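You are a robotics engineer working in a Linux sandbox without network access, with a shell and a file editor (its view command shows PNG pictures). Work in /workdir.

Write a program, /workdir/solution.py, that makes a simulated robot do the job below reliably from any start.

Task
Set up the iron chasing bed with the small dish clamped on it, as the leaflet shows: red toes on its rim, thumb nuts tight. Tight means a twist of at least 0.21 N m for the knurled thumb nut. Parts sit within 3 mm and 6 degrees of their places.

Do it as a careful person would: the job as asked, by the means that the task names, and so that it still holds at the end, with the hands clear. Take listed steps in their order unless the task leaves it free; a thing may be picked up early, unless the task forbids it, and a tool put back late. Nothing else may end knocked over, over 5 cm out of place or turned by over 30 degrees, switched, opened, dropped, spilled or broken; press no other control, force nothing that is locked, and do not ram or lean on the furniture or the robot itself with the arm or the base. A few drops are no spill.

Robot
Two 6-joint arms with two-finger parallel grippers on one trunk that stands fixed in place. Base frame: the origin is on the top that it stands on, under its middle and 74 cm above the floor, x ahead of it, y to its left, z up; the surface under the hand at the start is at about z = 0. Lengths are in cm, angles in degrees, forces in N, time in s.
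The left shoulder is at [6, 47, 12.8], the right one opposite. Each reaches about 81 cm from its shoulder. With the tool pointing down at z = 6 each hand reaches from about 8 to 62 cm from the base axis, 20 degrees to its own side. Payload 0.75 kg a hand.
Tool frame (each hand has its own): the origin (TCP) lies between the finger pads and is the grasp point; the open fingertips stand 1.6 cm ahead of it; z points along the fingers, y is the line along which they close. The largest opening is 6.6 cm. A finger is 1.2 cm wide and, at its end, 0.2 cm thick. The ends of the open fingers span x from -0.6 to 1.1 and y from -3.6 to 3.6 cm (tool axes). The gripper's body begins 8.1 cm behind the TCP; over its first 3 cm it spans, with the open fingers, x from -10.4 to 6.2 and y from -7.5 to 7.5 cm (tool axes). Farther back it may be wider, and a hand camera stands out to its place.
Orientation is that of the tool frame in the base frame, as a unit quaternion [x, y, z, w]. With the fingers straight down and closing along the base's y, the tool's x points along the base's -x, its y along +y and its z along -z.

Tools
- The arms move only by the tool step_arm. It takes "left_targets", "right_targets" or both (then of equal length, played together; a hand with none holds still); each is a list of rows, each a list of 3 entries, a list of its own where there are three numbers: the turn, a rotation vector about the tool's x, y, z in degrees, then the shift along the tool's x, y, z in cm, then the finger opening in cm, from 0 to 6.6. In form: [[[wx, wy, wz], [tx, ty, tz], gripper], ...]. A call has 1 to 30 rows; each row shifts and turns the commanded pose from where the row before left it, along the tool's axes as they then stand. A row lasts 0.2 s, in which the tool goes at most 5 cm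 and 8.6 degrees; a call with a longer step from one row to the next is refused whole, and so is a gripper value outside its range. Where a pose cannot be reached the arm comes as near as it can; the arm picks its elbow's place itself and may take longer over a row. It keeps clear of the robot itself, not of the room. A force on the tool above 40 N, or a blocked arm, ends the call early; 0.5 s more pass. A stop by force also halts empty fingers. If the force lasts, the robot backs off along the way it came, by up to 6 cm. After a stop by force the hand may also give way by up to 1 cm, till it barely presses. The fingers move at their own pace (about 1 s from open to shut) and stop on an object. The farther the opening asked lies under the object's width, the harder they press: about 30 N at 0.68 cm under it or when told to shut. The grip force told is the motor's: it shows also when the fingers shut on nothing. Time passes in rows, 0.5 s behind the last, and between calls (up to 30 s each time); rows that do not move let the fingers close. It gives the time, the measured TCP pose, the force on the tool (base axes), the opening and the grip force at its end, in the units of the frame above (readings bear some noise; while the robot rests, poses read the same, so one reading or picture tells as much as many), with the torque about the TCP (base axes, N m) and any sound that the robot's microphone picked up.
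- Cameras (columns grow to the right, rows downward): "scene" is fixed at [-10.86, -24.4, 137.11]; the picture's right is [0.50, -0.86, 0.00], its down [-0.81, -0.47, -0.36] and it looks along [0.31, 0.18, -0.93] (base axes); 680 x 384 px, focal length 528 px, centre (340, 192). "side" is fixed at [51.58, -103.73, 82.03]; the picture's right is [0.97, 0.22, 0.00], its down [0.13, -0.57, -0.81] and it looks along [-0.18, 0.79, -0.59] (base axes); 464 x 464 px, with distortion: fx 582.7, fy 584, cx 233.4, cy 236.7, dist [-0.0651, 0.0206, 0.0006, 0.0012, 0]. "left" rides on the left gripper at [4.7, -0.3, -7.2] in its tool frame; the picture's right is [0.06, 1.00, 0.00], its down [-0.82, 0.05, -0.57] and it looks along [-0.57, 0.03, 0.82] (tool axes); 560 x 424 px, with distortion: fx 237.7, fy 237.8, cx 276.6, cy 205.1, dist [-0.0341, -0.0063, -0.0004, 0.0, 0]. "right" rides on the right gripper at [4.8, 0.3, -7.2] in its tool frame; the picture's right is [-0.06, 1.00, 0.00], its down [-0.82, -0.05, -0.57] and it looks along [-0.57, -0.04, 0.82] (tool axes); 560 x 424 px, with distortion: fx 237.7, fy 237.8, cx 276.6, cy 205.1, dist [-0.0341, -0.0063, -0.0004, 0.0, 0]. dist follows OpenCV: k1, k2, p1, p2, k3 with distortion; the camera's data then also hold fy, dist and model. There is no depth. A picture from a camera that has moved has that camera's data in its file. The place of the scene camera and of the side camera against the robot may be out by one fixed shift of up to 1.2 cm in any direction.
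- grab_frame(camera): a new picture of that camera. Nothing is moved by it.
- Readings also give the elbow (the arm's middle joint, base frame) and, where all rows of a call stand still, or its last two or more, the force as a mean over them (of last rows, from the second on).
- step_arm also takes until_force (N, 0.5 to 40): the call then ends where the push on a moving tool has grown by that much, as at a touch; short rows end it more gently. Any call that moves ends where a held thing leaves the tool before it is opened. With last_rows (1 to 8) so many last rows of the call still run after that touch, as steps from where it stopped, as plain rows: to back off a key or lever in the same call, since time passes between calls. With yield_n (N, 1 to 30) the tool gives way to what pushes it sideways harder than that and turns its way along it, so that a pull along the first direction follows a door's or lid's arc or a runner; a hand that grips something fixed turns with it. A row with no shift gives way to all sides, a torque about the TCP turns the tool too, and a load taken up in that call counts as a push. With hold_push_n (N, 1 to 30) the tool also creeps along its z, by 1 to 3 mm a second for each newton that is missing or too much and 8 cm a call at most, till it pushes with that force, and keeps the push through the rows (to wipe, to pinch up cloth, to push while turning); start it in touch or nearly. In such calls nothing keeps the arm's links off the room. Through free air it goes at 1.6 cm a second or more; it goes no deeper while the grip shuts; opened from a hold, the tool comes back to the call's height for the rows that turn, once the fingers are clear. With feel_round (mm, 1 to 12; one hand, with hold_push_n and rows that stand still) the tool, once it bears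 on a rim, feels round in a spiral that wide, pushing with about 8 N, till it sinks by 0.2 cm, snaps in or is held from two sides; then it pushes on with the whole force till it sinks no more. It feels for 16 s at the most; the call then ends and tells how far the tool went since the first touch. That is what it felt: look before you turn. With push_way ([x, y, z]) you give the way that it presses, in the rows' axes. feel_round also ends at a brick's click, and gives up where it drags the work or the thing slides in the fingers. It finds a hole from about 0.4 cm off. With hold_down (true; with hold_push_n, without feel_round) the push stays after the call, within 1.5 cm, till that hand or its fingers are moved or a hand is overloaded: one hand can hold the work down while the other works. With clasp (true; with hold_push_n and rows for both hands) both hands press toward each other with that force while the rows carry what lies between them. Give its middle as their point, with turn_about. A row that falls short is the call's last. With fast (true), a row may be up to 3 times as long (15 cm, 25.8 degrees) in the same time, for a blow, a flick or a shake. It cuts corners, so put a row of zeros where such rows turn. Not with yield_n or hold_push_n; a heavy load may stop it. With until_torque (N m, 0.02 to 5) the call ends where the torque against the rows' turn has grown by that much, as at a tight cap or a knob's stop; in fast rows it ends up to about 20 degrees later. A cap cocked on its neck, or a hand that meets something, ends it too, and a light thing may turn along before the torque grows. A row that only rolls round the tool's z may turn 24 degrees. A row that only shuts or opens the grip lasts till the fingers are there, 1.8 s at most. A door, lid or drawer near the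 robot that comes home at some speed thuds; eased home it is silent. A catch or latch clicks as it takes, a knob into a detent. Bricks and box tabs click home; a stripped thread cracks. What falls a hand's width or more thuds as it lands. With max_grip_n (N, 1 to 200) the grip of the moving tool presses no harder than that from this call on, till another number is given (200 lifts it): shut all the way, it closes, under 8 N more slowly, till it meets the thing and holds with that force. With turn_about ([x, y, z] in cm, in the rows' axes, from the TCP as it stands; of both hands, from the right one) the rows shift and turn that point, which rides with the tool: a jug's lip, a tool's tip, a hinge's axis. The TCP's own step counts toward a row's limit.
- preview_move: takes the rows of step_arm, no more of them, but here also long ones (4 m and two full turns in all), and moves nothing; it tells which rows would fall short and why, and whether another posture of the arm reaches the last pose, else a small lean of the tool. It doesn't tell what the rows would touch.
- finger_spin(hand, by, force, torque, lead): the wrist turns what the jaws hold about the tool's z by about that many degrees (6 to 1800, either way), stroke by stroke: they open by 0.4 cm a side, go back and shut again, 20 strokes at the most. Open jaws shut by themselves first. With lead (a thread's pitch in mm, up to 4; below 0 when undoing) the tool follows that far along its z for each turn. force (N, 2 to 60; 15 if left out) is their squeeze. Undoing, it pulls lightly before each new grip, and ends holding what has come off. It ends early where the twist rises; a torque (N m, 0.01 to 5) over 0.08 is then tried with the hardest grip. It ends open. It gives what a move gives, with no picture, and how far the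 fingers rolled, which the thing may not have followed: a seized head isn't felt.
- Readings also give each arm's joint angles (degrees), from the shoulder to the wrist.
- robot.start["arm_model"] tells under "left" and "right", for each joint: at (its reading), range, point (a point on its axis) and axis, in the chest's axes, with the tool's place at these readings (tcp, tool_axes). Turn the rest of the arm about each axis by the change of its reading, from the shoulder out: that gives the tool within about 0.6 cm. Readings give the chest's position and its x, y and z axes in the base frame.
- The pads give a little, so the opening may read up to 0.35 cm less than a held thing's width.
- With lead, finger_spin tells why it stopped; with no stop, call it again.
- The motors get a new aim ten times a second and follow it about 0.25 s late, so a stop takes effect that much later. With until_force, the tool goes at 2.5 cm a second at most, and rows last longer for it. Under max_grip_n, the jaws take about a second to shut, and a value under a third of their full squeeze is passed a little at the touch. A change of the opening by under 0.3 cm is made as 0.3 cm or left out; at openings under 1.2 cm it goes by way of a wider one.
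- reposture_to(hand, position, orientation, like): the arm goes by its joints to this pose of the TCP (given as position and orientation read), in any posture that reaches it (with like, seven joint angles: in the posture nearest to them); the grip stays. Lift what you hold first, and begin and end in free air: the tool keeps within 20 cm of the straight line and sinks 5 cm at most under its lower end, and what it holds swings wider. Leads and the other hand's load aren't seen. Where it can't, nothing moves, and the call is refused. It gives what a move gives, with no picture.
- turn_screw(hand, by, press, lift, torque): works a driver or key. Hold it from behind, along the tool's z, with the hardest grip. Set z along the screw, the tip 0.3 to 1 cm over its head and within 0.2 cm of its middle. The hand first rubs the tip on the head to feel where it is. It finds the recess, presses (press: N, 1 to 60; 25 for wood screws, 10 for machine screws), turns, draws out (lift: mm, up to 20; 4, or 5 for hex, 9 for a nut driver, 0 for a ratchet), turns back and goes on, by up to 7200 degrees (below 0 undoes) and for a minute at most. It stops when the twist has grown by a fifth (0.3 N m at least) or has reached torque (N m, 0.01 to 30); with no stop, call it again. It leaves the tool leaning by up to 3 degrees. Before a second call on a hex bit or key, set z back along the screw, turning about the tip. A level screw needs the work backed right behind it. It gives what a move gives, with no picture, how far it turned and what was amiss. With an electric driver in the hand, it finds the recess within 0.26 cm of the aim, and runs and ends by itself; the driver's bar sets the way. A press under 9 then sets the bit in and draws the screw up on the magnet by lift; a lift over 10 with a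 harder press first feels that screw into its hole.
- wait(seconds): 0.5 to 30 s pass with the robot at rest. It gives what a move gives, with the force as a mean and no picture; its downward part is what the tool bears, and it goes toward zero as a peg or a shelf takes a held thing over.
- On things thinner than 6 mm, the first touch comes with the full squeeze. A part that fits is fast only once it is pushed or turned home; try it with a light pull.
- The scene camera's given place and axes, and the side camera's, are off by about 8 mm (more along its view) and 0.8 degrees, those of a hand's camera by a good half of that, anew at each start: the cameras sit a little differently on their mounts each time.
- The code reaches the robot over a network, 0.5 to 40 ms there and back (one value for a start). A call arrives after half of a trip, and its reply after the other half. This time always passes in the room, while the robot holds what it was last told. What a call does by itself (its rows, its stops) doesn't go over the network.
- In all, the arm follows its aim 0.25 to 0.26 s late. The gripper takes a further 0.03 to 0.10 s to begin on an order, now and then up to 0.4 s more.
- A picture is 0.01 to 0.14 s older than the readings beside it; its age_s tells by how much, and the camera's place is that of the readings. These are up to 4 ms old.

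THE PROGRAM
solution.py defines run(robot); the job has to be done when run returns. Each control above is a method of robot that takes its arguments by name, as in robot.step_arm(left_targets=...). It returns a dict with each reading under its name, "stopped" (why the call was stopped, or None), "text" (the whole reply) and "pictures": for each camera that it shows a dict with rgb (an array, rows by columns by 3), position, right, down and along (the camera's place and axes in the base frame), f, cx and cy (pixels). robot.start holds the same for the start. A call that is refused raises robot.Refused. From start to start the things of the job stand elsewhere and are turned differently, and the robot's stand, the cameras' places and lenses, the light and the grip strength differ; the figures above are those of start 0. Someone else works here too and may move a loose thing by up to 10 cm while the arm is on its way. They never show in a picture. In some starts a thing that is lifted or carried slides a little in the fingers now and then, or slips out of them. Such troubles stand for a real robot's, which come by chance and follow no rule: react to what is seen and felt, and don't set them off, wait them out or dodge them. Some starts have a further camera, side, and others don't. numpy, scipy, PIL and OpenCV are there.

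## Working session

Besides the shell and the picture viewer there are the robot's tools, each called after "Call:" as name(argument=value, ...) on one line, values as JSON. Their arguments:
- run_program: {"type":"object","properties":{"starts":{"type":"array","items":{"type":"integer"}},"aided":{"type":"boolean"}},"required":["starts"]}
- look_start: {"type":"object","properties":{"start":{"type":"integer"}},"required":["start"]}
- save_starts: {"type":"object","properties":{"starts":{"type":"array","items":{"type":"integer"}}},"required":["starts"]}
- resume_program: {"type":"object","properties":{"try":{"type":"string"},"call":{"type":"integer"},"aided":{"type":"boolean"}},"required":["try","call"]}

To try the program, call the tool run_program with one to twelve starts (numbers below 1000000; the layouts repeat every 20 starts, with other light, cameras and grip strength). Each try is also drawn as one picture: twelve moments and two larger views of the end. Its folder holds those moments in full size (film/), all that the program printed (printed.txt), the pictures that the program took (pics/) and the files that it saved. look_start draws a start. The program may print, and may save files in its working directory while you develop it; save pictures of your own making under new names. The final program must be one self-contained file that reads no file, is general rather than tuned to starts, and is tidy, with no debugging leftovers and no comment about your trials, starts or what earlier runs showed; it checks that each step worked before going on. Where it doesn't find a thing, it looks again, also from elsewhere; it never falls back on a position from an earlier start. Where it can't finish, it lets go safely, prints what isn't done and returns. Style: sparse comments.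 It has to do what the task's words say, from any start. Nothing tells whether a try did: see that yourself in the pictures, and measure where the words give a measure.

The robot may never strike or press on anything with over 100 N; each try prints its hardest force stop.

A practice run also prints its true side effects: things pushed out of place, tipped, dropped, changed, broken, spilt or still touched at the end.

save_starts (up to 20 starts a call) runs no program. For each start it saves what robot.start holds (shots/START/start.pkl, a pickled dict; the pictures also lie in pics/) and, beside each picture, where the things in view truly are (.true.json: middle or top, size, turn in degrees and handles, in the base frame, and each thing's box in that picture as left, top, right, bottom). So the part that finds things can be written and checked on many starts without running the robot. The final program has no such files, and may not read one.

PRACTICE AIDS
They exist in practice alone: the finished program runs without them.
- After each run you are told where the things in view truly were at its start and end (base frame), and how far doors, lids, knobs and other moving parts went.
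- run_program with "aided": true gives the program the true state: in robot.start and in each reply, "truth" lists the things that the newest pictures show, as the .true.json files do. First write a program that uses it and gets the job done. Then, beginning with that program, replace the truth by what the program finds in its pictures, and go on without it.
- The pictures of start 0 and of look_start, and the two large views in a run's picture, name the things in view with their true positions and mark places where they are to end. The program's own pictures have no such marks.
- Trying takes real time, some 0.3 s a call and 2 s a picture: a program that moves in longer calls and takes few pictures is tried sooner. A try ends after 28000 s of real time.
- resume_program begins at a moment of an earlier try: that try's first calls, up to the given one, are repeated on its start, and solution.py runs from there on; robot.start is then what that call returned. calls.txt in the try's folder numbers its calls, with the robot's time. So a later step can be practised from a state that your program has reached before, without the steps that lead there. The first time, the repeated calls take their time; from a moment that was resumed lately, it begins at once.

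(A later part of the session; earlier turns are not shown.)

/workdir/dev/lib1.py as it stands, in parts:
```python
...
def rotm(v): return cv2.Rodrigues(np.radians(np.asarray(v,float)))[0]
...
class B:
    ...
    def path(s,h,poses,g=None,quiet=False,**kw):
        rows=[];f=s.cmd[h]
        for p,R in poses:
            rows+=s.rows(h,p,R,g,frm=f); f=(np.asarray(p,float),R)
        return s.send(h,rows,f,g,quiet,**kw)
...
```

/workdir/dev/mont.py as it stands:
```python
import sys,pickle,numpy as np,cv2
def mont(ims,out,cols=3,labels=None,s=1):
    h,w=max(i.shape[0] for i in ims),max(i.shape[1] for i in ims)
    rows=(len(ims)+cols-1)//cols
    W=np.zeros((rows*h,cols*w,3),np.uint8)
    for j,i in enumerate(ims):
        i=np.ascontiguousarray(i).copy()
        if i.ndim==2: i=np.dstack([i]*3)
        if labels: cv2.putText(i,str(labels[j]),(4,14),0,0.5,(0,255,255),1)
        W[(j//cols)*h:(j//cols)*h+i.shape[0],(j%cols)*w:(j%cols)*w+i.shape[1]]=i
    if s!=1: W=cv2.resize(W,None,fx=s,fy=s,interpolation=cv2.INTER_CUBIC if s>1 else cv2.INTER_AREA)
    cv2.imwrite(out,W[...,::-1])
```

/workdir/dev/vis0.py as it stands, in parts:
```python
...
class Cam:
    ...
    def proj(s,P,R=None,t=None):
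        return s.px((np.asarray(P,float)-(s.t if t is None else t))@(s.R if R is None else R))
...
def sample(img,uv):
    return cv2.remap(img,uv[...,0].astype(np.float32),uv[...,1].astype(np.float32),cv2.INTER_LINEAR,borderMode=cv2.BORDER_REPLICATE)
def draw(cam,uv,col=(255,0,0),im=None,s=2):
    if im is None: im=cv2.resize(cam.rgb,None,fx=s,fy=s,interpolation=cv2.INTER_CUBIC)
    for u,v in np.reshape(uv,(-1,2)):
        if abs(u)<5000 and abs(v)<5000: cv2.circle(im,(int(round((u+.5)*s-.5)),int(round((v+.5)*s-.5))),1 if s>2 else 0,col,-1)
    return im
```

```bash
cd /workdir; cat >> dev/vis0.py <<'E'
def scan(img,uv,n,reach,w=None,half=1):
    """profiles along normals -> offset of strongest edge, strength. w: channel weights (signed) or None"""
    k=np.arange(-reach-1,reach+1.01,0.5); tg=np.c_[-n[:,1],n[:,0]]
    prof=sum(sample(img,uv[:,None]+n[:,None]*k[None,:,None]+tg[:,None]*j) for j in range(-half,half+1))/(2*half+1)
    g=(prof[:,2:]-prof[:,:-2])
    if g.ndim==2: g=g[...,None]
    e=np.linalg.norm(g,axis=2) if w is None else np.maximum((g*np.reshape(w,(-1,1,g.shape[2]))).sum(2),0)
    kk=k[1:-1]; i=np.argmax(e[:,1:-1]*np.exp(-0.5*(kk[1:-1]/(reach*1.0+.5))**2),1)+1; a=np.arange(len(uv))
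    for _ in range(2):
        i=np.clip(i+(e[a,np.minimum(i+1,len(kk)-1)]>e[a,i]).astype(int)-(e[a,i-1]>e[a,i]).astype(int),1,len(kk)-2)
    l,c,r=e[a,i-1],e[a,i],e[a,i+1]
    ok=(c>=l)&(c>=r)&(c>0)
    d=kk[i]+0.25*(l-r)/np.minimum(l-2*c+r,-1e-6)
    return np.where(ok,d,0),c*ok
MOUNT={'left':(rotm([-28.033,-26.422,83.618]),np.array([4.745,-0.292,-7.173])),'right':(rotm([-26.808,-28.532,90.252]),np.array([4.751,0.284,-7.141]))}
E
cat > /tmp/t3.py <<'E'
import sys; sys.path.insert(0,'/workdir/dev')
from vis0 import *
from scipy.optimize import least_squares
np.set_printoptions(precision=3)
groups=[]
for s in range(20):
    S=pickle.load(open(f'/workdir/shots/{s}/start.pkl','rb'))
    for h in('left','right'): groups.append((h,[(Cam(S['pictures'][h]),S[h+'_opening'])]))
for run,s in(('003_start4',4),('003_start16',16)):
    L=pickle.load(open(f'/workdir/runs/{run}/log.pkl','rb'))
    groups[2*s+1][1].extend((Cam(L[i][3]),L[i][2]['right_opening']) for i in(22,23,24,25,26))
G0=np.array([[0.133,0.027,2.302],[-0.831,0.024,2.321],[0.995,2.609,-2.714],[-3.275,0.686,-4.357]])+[0.3,0,-.5]
def pts(G,g):
    A,B,C,D=G; t=np.linspace(.04,.9,22)[:,None]; u=np.linspace(.25,.75,5)[:,None]
    P=np.vstack([A+(C-A)*t,B+(D-B)*t,A+(B-A)*u,A+(B-A)*u]); T=np.vstack([np.tile(A-C,(22,1)),np.tile(D-B,(22,1)),np.tile(B-A,(10,1))])
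    P=P+[0,g/2,0]; T=T/np.linalg.norm(T,axis=1)[:,None]
    return np.vstack([P,P*[1,-1,1]]),np.vstack([T,-T*[1,-1,1]])
def pose(h,x): return rotm(x[3:6])@MOUNT[h][0],MOUNT[h][1]+x[:3]
def measure(h,x,views,G,reach):
    R,t=pose(h,x);out=[]
    for c,g in views:
        P,T=pts(G,g); uv=c.proj(P,R,t); d=c.proj(P+T*.01,R,t)-uv; d/=np.linalg.norm(d,axis=1)[:,None]; n=np.c_[-d[:,1],d[:,0]]
        o,w=scan(np.log(c.img+25),uv,n,reach,np.ones(3)/3)
        w=np.clip(w/.15,0,1)*(uv[:,0]>3)*(uv[:,0]<556)
        out.append((uv+n*o[:,None],n,w))
    return out
def res(h,x,views,G,ms):
    R,t=pose(h,x)
    return np.concatenate([((c.proj(pts(G,g)[0],R,t)-m)*n).sum(1)*w for (c,g),(m,n,w) in zip(views,ms)])
X=np.zeros((40,6));G=G0.copy()
for i,(h,v) in enumerate(groups):
    for reach in(24,16,8,4,2):
        ms=measure(h,X[i],v,G,reach)
        X[i]=least_squares(lambda x:np.r_[res(h,x,v,G,ms),x[3:]*2],X[i],loss='cauchy',f_scale=reach/4).x
from scipy.sparse import lil_matrix
for reach in(4,2,2):
    MS=[measure(h,X[i],v,G,reach) for i,(h,v) in enumerate(groups)]
    def full(y):
        G=y[:12].reshape(4,3);X=y[12:].reshape(-1,6)
        return np.concatenate([np.r_[res(h,X[i],v,G,MS[i]),X[i]*[.8,.8,.8,.5,.5,.5]] for i,(h,v) in enumerate(groups)]+[[(G[2,2]-G[0,2]+5)*10,(G[3,2]-G[0,2]+6.5)*10]])
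    y=np.r_[G.ravel(),X.ravel()]
    for it in range(4):
        r=full(y); J=np.zeros((len(r),len(y)))
        own=np.concatenate([np.full(len(v)*108+6,i) for i,(h,v) in enumerate(groups)]+[[-1,-1]])
        for k in range(12): d=y.copy();d[k]+=1e-4;J[:,k]=(full(d)-r)/1e-4
        for k in range(6):
            d=y.copy();d[12+k::6]+=1e-4;col=(full(d)-r)/1e-4
            m=own>=0;J[np.where(m)[0],12+k+6*own[m]]=col[m]
        w=1/(1+(r/.4)**2); 
        pr=np.concatenate([np.r_[np.zeros(len(v)*108),np.ones(6)] for h,v in groups]+[[1,1]])>0; w[pr]=1
        y=y-np.linalg.solve(J.T@(J*w[:,None]),J.T@(r*w))
    G=y[:12].reshape(4,3);X=y[12:].reshape(-1,6); print(G,np.median(np.abs(r)))
print(X,X.std(0),np.linalg.norm(X[:,:3],axis=1))
ims=[]
for i in(0,1,9,14,27,33):
    h,v=groups[i];c,g=v[0];ims.append(draw(c,c.proj(pts(G,g)[0],*pose(h,X[i])))[280:800])
mont(ims,'/tmp/m.png',cols=2,s=.75)
E
python3 /tmp/t3.py
```

```text
[[ 0.827  0.039  1.685]
 [-0.164  0.003  1.596]
 [ 1.757  2.242 -3.262]
 [-2.569  0.662 -4.802]] 0.1173740104826913
[[ 0.828  0.034  1.668]
 [-0.168  0.     1.592]
 [ 1.757  2.318 -3.322]
 [-2.58   0.669 -4.829]] 0.10105041046516937
[[ 0.834  0.032  1.647]
 [-0.165 -0.     1.573]
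 [ 1.764  2.333 -3.352]
 [-2.572  0.669 -4.852]] 0.10039371856162096
[[ 0.207 -0.253  0.057 -0.977  0.056  0.076]
 [-0.396  0.333  0.088  0.109  0.821  0.329]
 [-0.485 -0.011  0.74  -0.308  0.227 -0.17 ]
 [ 0.124  0.341 -0.615  0.377  0.034  0.138]
 [ 0.286 -0.182 -0.404  0.011  0.349  0.17 ]
 [-0.278 -0.138  1.022 -1.099 -2.757  0.883]
 [ 0.585 -0.283 -0.898 -0.603 -0.084  0.001]
 [-0.642 -0.202  0.878 -0.429  0.639  0.594]
 [ 0.338  0.214 -0.764 -0.578  0.256 -0.025]
 [ 0.656 -0.361 -0.752 -0.06   0.235  0.449]
 [-0.611 -0.087  0.279 -0.44   0.569  0.147]
 [-0.265  0.459  0.355  0.281  0.323  0.121]
 [-0.124 -0.298  0.63  -0.623  0.013 -0.351]
 [ 0.08   0.504 -0.132  0.043  0.032  0.073]
 [-0.414 -0.128  0.48   0.465  0.353 -0.149]
 [ 0.1    0.411  0.366 -1.303 -3.366  0.986]
 [ 0.933 -0.118 -0.192 -0.283  0.354  0.089]
 [ 1.148  0.045 -0.983  2.006 -4.576 -3.38 ]
 [ 0.353 -0.038  0.565 -0.489  0.509 -0.117]
 [-0.084 -0.014 -0.091  0.196  0.456  0.363]
 [-0.04  -0.328 -0.433 -0.439  1.14   1.294]
 [-0.202  0.184  0.047  0.109  0.074  0.424]
 [-0.13  -0.009 -0.138 -0.444  0.648  0.304]
 [ 0.403  0.424 -0.461  0.696  0.492 -0.029]
 [-0.233 -0.453  0.223 -0.366  0.543 -1.692]
 [-0.216  0.188  0.222  0.174  0.372 -0.004]
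 [ 0.029 -0.51  -0.898  0.159  0.224 -0.415]
 [ 0.015 -0.023  0.426 -0.19  -0.154  0.023]
 [-0.157 -0.066 -0.23   0.115  0.31   0.115]
 [-0.303 -0.246  0.224 -0.07   0.439 -0.272]
 [ 0.359  0.219  0.209 -1.029  0.18   0.024]
 [ 0.286  0.004 -0.045  0.087  0.014 -0.29 ]
 [-0.347 -0.143 -0.265 -0.34   0.189 -0.113]
 [-0.376 -0.018  0.523  0.188  0.209 -0.103]
 [-0.005  0.026 -0.152 -0.157 -0.071 -0.75 ]
 [-0.327  0.315  0.209 -0.216 -0.087  0.172]
 [ 0.299 -0.433 -0.746 -0.438 -0.023 -0.173]
 [-0.146 -0.282  0.141  0.384  0.307  0.007]
 [-0.168 -0.542 -0.479 -0.522  0.462 -0.372]
 [-0.252 -0.286  0.996 -0.169  0.277  0.172]] [0.39  0.275 0.526 0.556 1.069 0.71 ] [0.331 0.525 0.884 0.714 0.527 1.068 1.109 1.106 0.862 1.062 0.678 0.638 0.708 0.527 0.647 0.559 0.96  1.512 0.668 0.124 0.545 0.277 0.19  0.745 0.556 0.363 1.033 0.427
 0.286 0.45  0.469 0.29  0.459 0.645 0.154 0.5   0.913 0.348 0.743 1.066]
```

View /tmp/m.png

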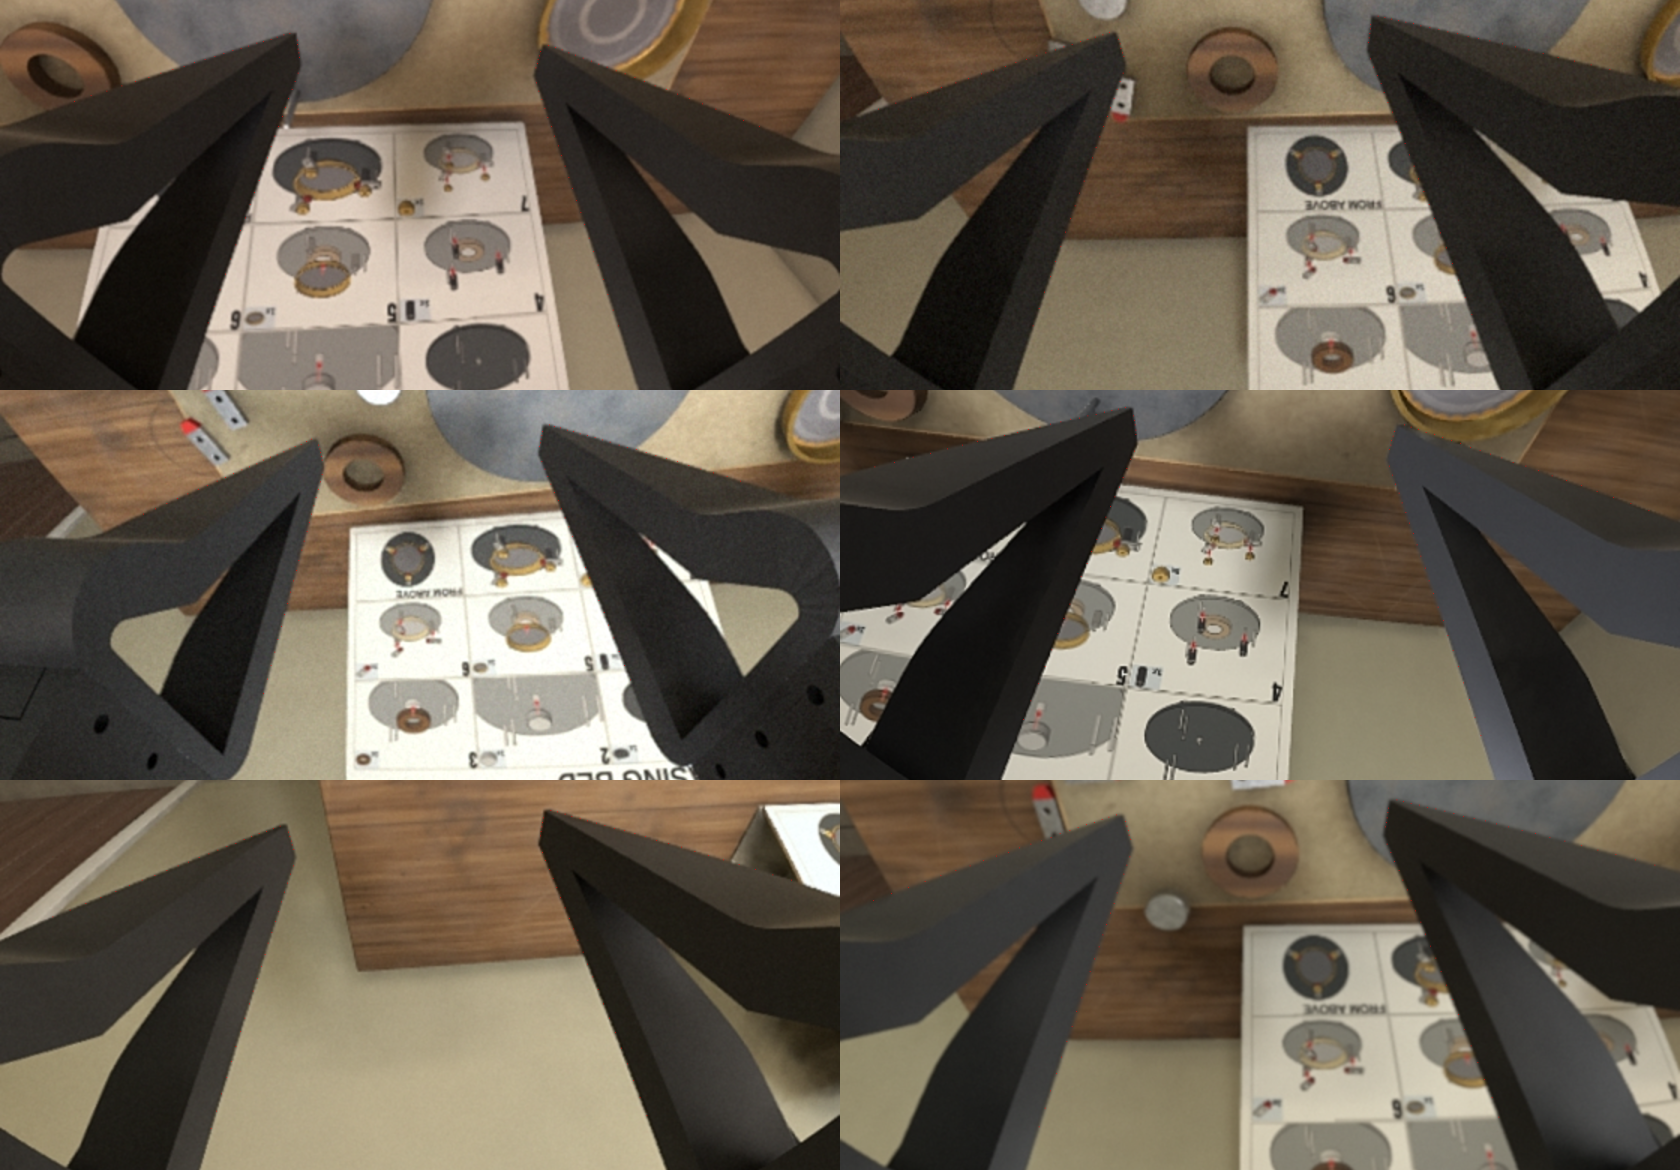

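```bash
cd /workdir; cat >> dev/vis0.py <<'E'
from scipy.optimize import least_squares
JAW=np.array([[0.834,0.032,1.647],[-0.165,0.,1.573],[1.764,2.333,-3.352],[-2.572,0.669,-4.852]])
def jaw_pts(g,G=JAW):
    A,B,C,D=G; t=np.linspace(.04,.9,22)[:,None]; u=np.linspace(.25,.75,5)[:,None]
    P=np.vstack([A+(C-A)*t,B+(D-B)*t,A+(B-A)*u,A+(B-A)*u]); T=np.vstack([np.tile(A-C,(22,1)),np.tile(D-B,(22,1)),np.tile(B-A,(10,1))])
    P=P+[0,g/2,0]; T=T/np.linalg.norm(T,axis=1)[:,None]
    return np.vstack([P,P*[1,-1,1]]),np.vstack([T,-T*[1,-1,1]])
def mpose(h,x): return rotm(x[3:6])@MOUNT[h][0],MOUNT[h][1]+x[:3]
def normals(c,P,T,R=None,t=None):
    uv=c.proj(P,R,t); d=c.proj(P+T*.01,R,t)-uv; d/=np.linalg.norm(d,axis=1)[:,None]+1e-12; return uv,np.c_[-d[:,1],d[:,0]]
def fit_mount(h,views):
    x=np.zeros(6); lg=[np.log(c.img+25) for c,g in views]
    for reach in(24,16,8,4,2,2):
        ms=[]
        for (c,g),im in zip(views,lg):
            P,T=jaw_pts(g); uv,n=normals(c,P,T,*mpose(h,x)); o,w=scan(im,uv,n,reach,np.ones(3)/3)
            ms.append((c,P,uv+n*o[:,None],n,np.clip(w/.15,0,1)*(uv[:,0]>3)*(uv[:,0]<556)))
        f=lambda x:np.concatenate([((c.proj(P,*mpose(h,x))-m)*n).sum(1)*w for c,P,m,n,w in ms]+[x[3:]*1])
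        x=least_squares(f,x,loss='cauchy',f_scale=reach/5).x
    return x
def jaw_mask(c,g,R,t,pad=3):
    m=np.zeros(c.rgb.shape[:2],np.uint8); A,B,C,D=JAW+[0,g/2,0]
    for s in(1,-1):
        a,b,cc,d=c.proj(np.array([A,B,C,D])*[1,s,1],R,t)
        cv2.fillPoly(m,[np.int32([a,b,d,[d[0],430],[280+s*400,430],[280+s*400,cc[1]-12],cc+[0,-3]])],1)
    return cv2.dilate(m,np.ones((2*pad+1,)*2,np.uint8))
def circle(c,r,n=48,R=np.eye(3)):
    a=np.arange(n)*2*np.pi/n; u=np.c_[np.cos(a),np.sin(a),0*a]; t=np.c_[-np.sin(a),np.cos(a),0*a]
    return np.asarray(c)+r*u@R.T,t@R.T,u@R.T
def inside(c,uv):
    H,W=c.mask.shape; ok=(uv[:,0]>3)&(uv[:,0]<W-4)&(uv[:,1]>3)&(uv[:,1]<H-4)
    i=np.clip(np.round(uv).astype(int),0,[W-1,H-1]); return ok&(c.mask[i[:,1],i[:,0]]==0)
E
cat > /tmp/t4.py <<'E'
import sys; sys.path.insert(0,'/workdir/dev')
from vis0 import *
np.set_printoptions(precision=2)
OUT={}
for run in('005_start2','005_start4'):
  L=pickle.load(open(f'/workdir/runs/{run}/log.pkl','rb'))
  bed=[t for t in L[0][4] if 'bed' in t['name']][0]; C=np.r_[bed['centre'][:2],2.6]
  for h in('left','right'):
    ls=[l for l in L if l[1]==h and l[0]=='bed']; cams=[Cam(l[3]) for l in ls]
    x=fit_mount(h,[(c,6.6) for c in cams[::3]]); print(run,h,x); Rm,tm=mpose(h,x)
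    ims=[];out=[]
    for l,c in zip(ls,cams):
        c.mask=jaw_mask(c,6.6,Rm,tm)
        Rt=c.R@MOUNT[h][0].T; pt=np.array(l[2][h+'_position'])
        lg=np.log(c.img+10); y=np.zeros(6)
        def pose(y):
            R=rotm(y[3:])@Rt; return R@Rm,pt+y[:3]+R@tm
        for reach in(24,16,8,4,2,2):
            R,t=pose(y); P,T,U=circle(C,12.2,120)
            near=((t-P)*U).sum(1)>0
            uv,n=normals(c,P,T,R,t)
            o,w=scan(lg[...,0]-lg[...,2],uv,n,reach,[1.])
            w=np.clip(w/.05,0,1)*inside(c,uv)*inside(c,uv+n*o[:,None])*(((t-P)*U).sum(1)<(0 if reach<5 else 9))
            if reach<5:
                o2,w2=scan(lg,uv,n,reach,-np.ones(3)/3); k=((t-P)*U).sum(1)/(t[2]-2.6)>.25
                o=np.where(k,o2,o); w=np.where(k,np.clip(w2/.1,0,1)*inside(c,uv),w)
            m=uv+n*o[:,None]
            f=lambda y:np.r_[((c.proj(P,*pose(y))-m)*n).sum(1)*w,y[:3]*.3,y[3:]*.1]
            r=least_squares(f,y,loss='cauchy',f_scale=reach/4); y=r.x
        print(y,np.median(np.abs(r.fun[:120][w>0])).round(2),(w>0).sum())
        im=draw(c,m[w>0],(0,255,0),s=2); ims.append(im[:640]); out.append((l,y,pose(y)))
    OUT[run,h]=(x,out)
    mont(ims[:12],f'/tmp/m_{run}_{h}.png',cols=3,s=.5)
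pickle.dump(OUT,open('/tmp/rim.pkl','wb'))
E
python3 /tmp/t4.py
```

```text
005_start2 left [ 0.3  -0.23 -0.39 -0.19  0.28  0.05]
[-0.68 -0.73  0.4  -4.33  1.12 -0.13] 0.2 82
[-0.76 -0.97  0.33 -5.66 -0.21 -0.74] 0.14 101
[-0.93 -1.09  0.65 -4.16  0.58 -0.78] 0.14 72
[-0.93 -1.12  0.6  -4.18  0.71 -0.87] 0.19 74
[-0.9  -1.07  0.71 -4.18  0.5  -0.77] 0.15 71
[-1.03 -4.04 -0.08  4.24 -3.59 -1.65] 0.13 56
[  1.99  -1.66 -16.54 -24.64  16.09   1.71] 0.07 41
[ 0.58 -3.49 -3.95 -0.43 -7.67 -0.67] 0.29 56
[ -3.17  -2.39 -14.04   0.83 -32.18  -1.07] 0.12 51
[ 2.75 -0.92 -5.94 -4.15 -7.21 -0.34] 0.1 48
[  0.01  -6.22 -12.43  -0.22  12.88  -0.02] 0.04 34
[ -6.89  -7.63 -15.23   6.42 -35.96  -1.29] 0.06 40
[-1.06 -6.44 -9.15 -7.8   5.93 -0.32] 0.07 43
[ 3.79 -6.73 -3.64  7.48  9.74  0.6 ] 0.12 39
[ -0.23  -3.41  -6.44   5.14 -15.76  -0.75] 0.16 51
[-0.66 -0.91  0.4  -5.66  0.19 -0.73] 0.12 108
[-0.02  1.96 -4.42 -8.24 -7.51  0.86] 0.16 60
[  0.5   -0.5  -13.6  -14.64  -3.17  -0.21] 0.04 25
[-0.56 -0.8   0.42 -5.84 -1.15 -0.34] 0.14 76
[ -3.27 -14.36 -10.02   7.43 -29.74   2.25] 0.33 27
[-0.65 -1.36  0.3  -4.51  0.1  -0.14] 0.16 68
[-0.58 -0.73  0.37 -5.38 -1.8  -0.28] 0.15 79
[-0.79  0.37 -3.86 -3.63 -7.09  0.45] 0.16 60
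[  1.75  -3.01  -7.36 -19.43   7.27   1.51] 0.2 56
[-0.45 -0.18 -1.4  -8.84 -0.15  0.07] 0.03 45
[-0.94 -1.06  0.43 -4.41  0.09 -0.3 ] 0.16 68
[ -3.62 -10.52 -10.41  -1.09  -8.1  -19.64] 0.12 35
[-0.56 -2.99 -4.41  2.69 -2.07 -0.89] 0.15 59
[  6.85   0.1   -7.82 -10.63  -0.43   3.36] 0.11 49
[  2.26  -1.82  -8.14 -17.41   7.19   1.3 ] 0.08 50
005_start2 right [-0.61 -0.17 -0.28  0.17 -0.    0.06]
[-0.22 -0.07 -0.24  1.24 -2.32  0.09] 0.17 62
[-0.07 -0.08 -0.22  0.6  -1.54  0.01] 0.2 74
[-0.11  0.13  0.07  1.41 -0.69  0.26] 0.13 71
[ 0.09  0.02 -0.18 -0.12 -0.8  -0.19] 0.13 79
[-0.06  0.13  0.12  1.44 -0.36  0.28] 0.15 99
[ 0.21  0.   -0.16  0.94 -0.36  0.09] 0.35 44
[-0.22  0.04  0.1   1.66 -0.82  0.29] 0.28 94
[ 1.66  0.33 -2.72  6.21 -1.14 -0.48] 0.21 42
[ 5.57 -1.72 -5.87 11.14 13.1   0.06] 0.14 36
[-0.05 -0.11 -0.2   0.73 -1.69 -0.07] 0.16 108
[-0.03  0.1  -0.25  0.2  -1.69 -0.02] 0.15 65
[ 0.01 -0.01 -0.15  1.07 -1.09 -0.01] 0.16 76
005_start4 left [ 0.34  0.16 -0.74 -0.71  0.26 -0.21]
[ 0.07  0.57 -0.06 -1.09 -0.91  0.08] 0.2 95
[ 0.18  0.46 -0.18  0.29 -0.98  0.34] 0.14 96
[ 0.16  0.37 -0.12 -0.3  -0.34  0.32] 0.17 74
[ 0.15  0.34 -0.13 -0.19 -0.53  0.33] 0.21 75
[ 0.17  0.34 -0.08 -0.35 -0.52  0.31] 0.16 78
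[ 0.25  0.42 -0.07  0.62  0.1   0.9 ] 0.13 81
[ 0.25  0.08 -0.03  1.2  -0.23  0.37] 0.13 90
[ 0.16  0.46 -0.16  0.52 -0.57  0.27] 0.17 103
[ 0.08  0.34 -0.14 -0.27 -0.9   0.58] 0.22 81
[ 0.13  0.22 -0.26  0.87 -0.21  0.21] 0.2 68
[ 0.2   0.07 -0.11  1.3   0.46  0.26] 0.16 62
[ 0.28  0.05 -0.09  1.43  0.7   0.38] 0.22 61
[ 0.32 -0.04 -0.07  1.41  0.91  0.42] 0.23 62
[ 0.12  0.18 -0.16  0.47 -0.68  0.17] 0.17 76
[ 0.28  0.56 -0.05  0.18 -0.87  0.49] 0.17 99
[ 0.11  0.26 -0.1   0.38 -1.55  0.2 ] 0.16 80
[ 0.41  0.21 -0.15  1.34  0.15  0.04] 0.16 95
[ 0.15  0.43 -0.27  0.39 -0.24  0.16] 0.15 81
[ 0.17  0.24 -0.15  0.03 -0.08  0.37] 0.24 75
[-0.05  0.17 -0.14  0.89 -2.01  0.1 ] 0.19 74
[ 0.18  0.13 -0.12  1.1  -0.36  0.12] 0.2 87
[-0.03  0.3  -0.15  0.15 -1.67  0.32] 0.16 79
[ 0.19  0.19 -0.17  0.61  0.84  0.34] 0.27 78
[ 0.    0.21 -0.1   0.53 -0.58 -0.03] 0.21 66
[ 0.02  0.29 -0.11 -0.22 -1.17  0.05] 0.23 71
[ 0.29  0.22 -0.1   0.43  0.34  0.53] 0.19 86
[-0.09  0.32 -0.14  0.26 -1.66  0.35] 0.16 85
[ 0.07  0.33 -0.17 -0.4  -1.23  0.48] 0.29 75
[ 0.35  0.28 -0.2   0.28  0.49  0.36] 0.16 87
[-0.16 -0.15 -0.03  1.35 -1.18  0.09] 0.26 70
005_start4 right [ 0.65 -0.35 -0.74 -0.02  0.29  0.47]
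[-0.04  0.42 -0.59 -1.65 -3.92  0.21] 0.14 82
[-0.05  0.57  0.16  1.17 -3.34  0.69] 0.14 82
[ 0.04  0.39 -0.76 -2.67 -1.98 -0.2 ] 0.14 95
[ 0.05  0.69  0.34  0.99 -3.09  0.66] 0.1 96
[-0.21  0.62 -0.29 -0.59 -3.59  0.38] 0.18 69
[-0.31  0.37  0.2   1.81 -3.8   1.17] 0.25 97
[-0.29  0.73 -0.07  0.02 -3.88  0.74] 0.17 68
[ 4.21  1.33 -4.32 -1.79  1.78 -0.71] 0.07 39
[ 0.2   0.5  -0.23 -0.88 -3.5  -0.07] 0.11 77
[ 0.39  0.49 -0.25 -1.25 -3.15 -0.59] 0.13 73
[-0.03  0.54  0.06  0.96 -3.7   0.56] 0.11 81
[-0.11  0.51 -0.53 -1.81 -3.5   0.1 ] 0.13 71
```

```bash
cd /workdir; cat > /tmp/t5.py <<'E'
import sys; sys.path.insert(0,'/workdir/dev')
from vis0 import *
np.set_printoptions(precision=2)
OUT={}
for run in('005_start2','005_start4'):
  L=pickle.load(open(f'/workdir/runs/{run}/log.pkl','rb'))
  bed=[t for t in L[0][4] if 'bed' in t['name']][0]; C=np.r_[bed['centre'][:2],2.6]
  for h in('left','right'):
    ls=[l for l in L if l[1]==h and l[0]=='bed']; cams=[Cam(l[3]) for l in ls]
    x=fit_mount(h,[(c,6.6) for c in cams[::3]]); Rm,tm=mpose(h,x)
    out=[];Y=[]
    for l,c in zip(ls,cams):
        c.mask=jaw_mask(c,6.6,Rm,tm)
        Rt=c.R@MOUNT[h][0].T; pt=np.array(l[2][h+'_position'])
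        lg=np.log(c.img+10); y=np.zeros(6)
        def pose(y):
            R=rotm(y[3:])@Rt; return R@Rm,pt+y[:3]+R@tm
        ch=cv2.GaussianBlur(lg[...,0]-lg[...,2],(0,0),2)
        P,T,U=circle(C,12.2,120); uv,n=normals(c,P,T,*pose(y))
        sh=np.mgrid[-50:51:2,-50:51:2].reshape(2,-1).T
        a=uv[None]+sh[:,None]; ok=inside(c,a.reshape(-1,2)).reshape(len(sh),-1)
        sc=(np.clip(sample(ch,a+4*n)-sample(ch,a-4*n),-.2,.25)*ok).sum(1); s0=sh[sc.argmax()]
        m=uv+s0; y=least_squares(lambda y:np.r_[(c.proj(P,*pose(y))-m).ravel()*.1,y[:3]*2,y[3:]*.3],y).x
        for reach in(10,6,4,2,2):
            R,t=pose(y)
            uv,n=normals(c,P,T,R,t)
            o,w=scan(lg[...,0]-lg[...,2],uv,n,reach,[1.])
            w=np.clip(w/.05,0,1)*inside(c,uv)*inside(c,uv+n*o[:,None])*(((t-P)*U).sum(1)<(0 if reach<5 else 5))
            if reach<5:
                o2,w2=scan(lg,uv,n,reach,-np.ones(3)/3); k=((t-P)*U).sum(1)/(t[2]-2.6)>.25
                o=np.where(k,o2,o); w=np.where(k,np.clip(w2/.1,0,1)*inside(c,uv),w)
            m=uv+n*o[:,None]
            f=lambda y:np.r_[((c.proj(P,*pose(y))-m)*n).sum(1)*w,y[:3]*.3,y[3:]*.1]
            r=least_squares(f,y,loss='cauchy',f_scale=reach/4); y=r.x
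        out.append((l,y,pose(y),c)); Y.append(y)
    print(run,h,np.mean(Y,0),np.std(Y,0),np.abs(Y).max(0))
    OUT[run,h]=(x,out,C,bed['yaw'])
pickle.dump(OUT,open('/tmp/rim.pkl','wb'))
# side "tomography" through the vertical plane of each pin pair
ims=[]
for key in(('005_start4','left'),('005_start2','left')):
  x,out,C,yaw=OUT[key]
  for k in range(3):
    a=np.radians(yaw+90+120*k); r,z=np.meshgrid(np.arange(-1,13,.025),np.arange(9.5,1,-.025))
    P=np.dstack([C[0]+r*np.cos(a),C[1]+r*np.sin(a),z]); acc=0;n=0
    for l,y,(R,t),c in out:
        d=t-(C+9*np.array([np.cos(a),np.sin(a),0])); 
        if abs(d@[-np.sin(a),np.cos(a),0])/np.linalg.norm(d)<.3: continue
        uv=c.proj(P,R,t); ok=inside(c,uv.reshape(-1,2)).reshape(r.shape)[...,None]
        acc=acc+sample(c.img,uv)*ok;n=n+ok
    im=(acc/np.maximum(n,1)).astype(np.uint8).copy()
    for rr in range(0,13): cv2.line(im,((rr+1)*40,0),((rr+1)*40,8),(255,0,0)); cv2.putText(im,str(rr),((rr+1)*40-4,22),0,.4,(255,0,0))
    for zz in range(2,10): cv2.line(im,(0,int((9.5-zz)*40)),(8,int((9.5-zz)*40)),(255,0,0));cv2.putText(im,str(zz),(10,int((9.5-zz)*40)+4),0,.4,(255,0,0))
    ims.append(im)
mont(ims,'/tmp/m.png',cols=3)
E
python3 /tmp/t5.py
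```

```text
005_start2 left [-0.67 -0.97  0.61 -4.35 -0.85 -0.76] [0.35 0.29 0.21 0.76 1.52 0.71] [1.49 1.6  1.03 5.84 3.51 3.06]
005_start2 right [ 0.08  0.12 -0.24  0.73 -1.04  0.04] [0.53 0.31 0.46 0.68 0.98 0.22] [1.82 1.11 1.72 1.65 2.17 0.52]
005_start4 left [ 0.15  0.26 -0.13  0.45 -0.48  0.29] [0.14 0.16 0.06 0.63 0.77 0.19] [0.47 0.56 0.27 1.43 2.03 0.89]
005_start4 right [-0.24  0.32 -0.24 -0.07 -3.9   0.39] [0.47 0.4  0.36 1.31 1.1  0.46] [1.41 0.71 0.75 2.67 6.32 1.17]
```

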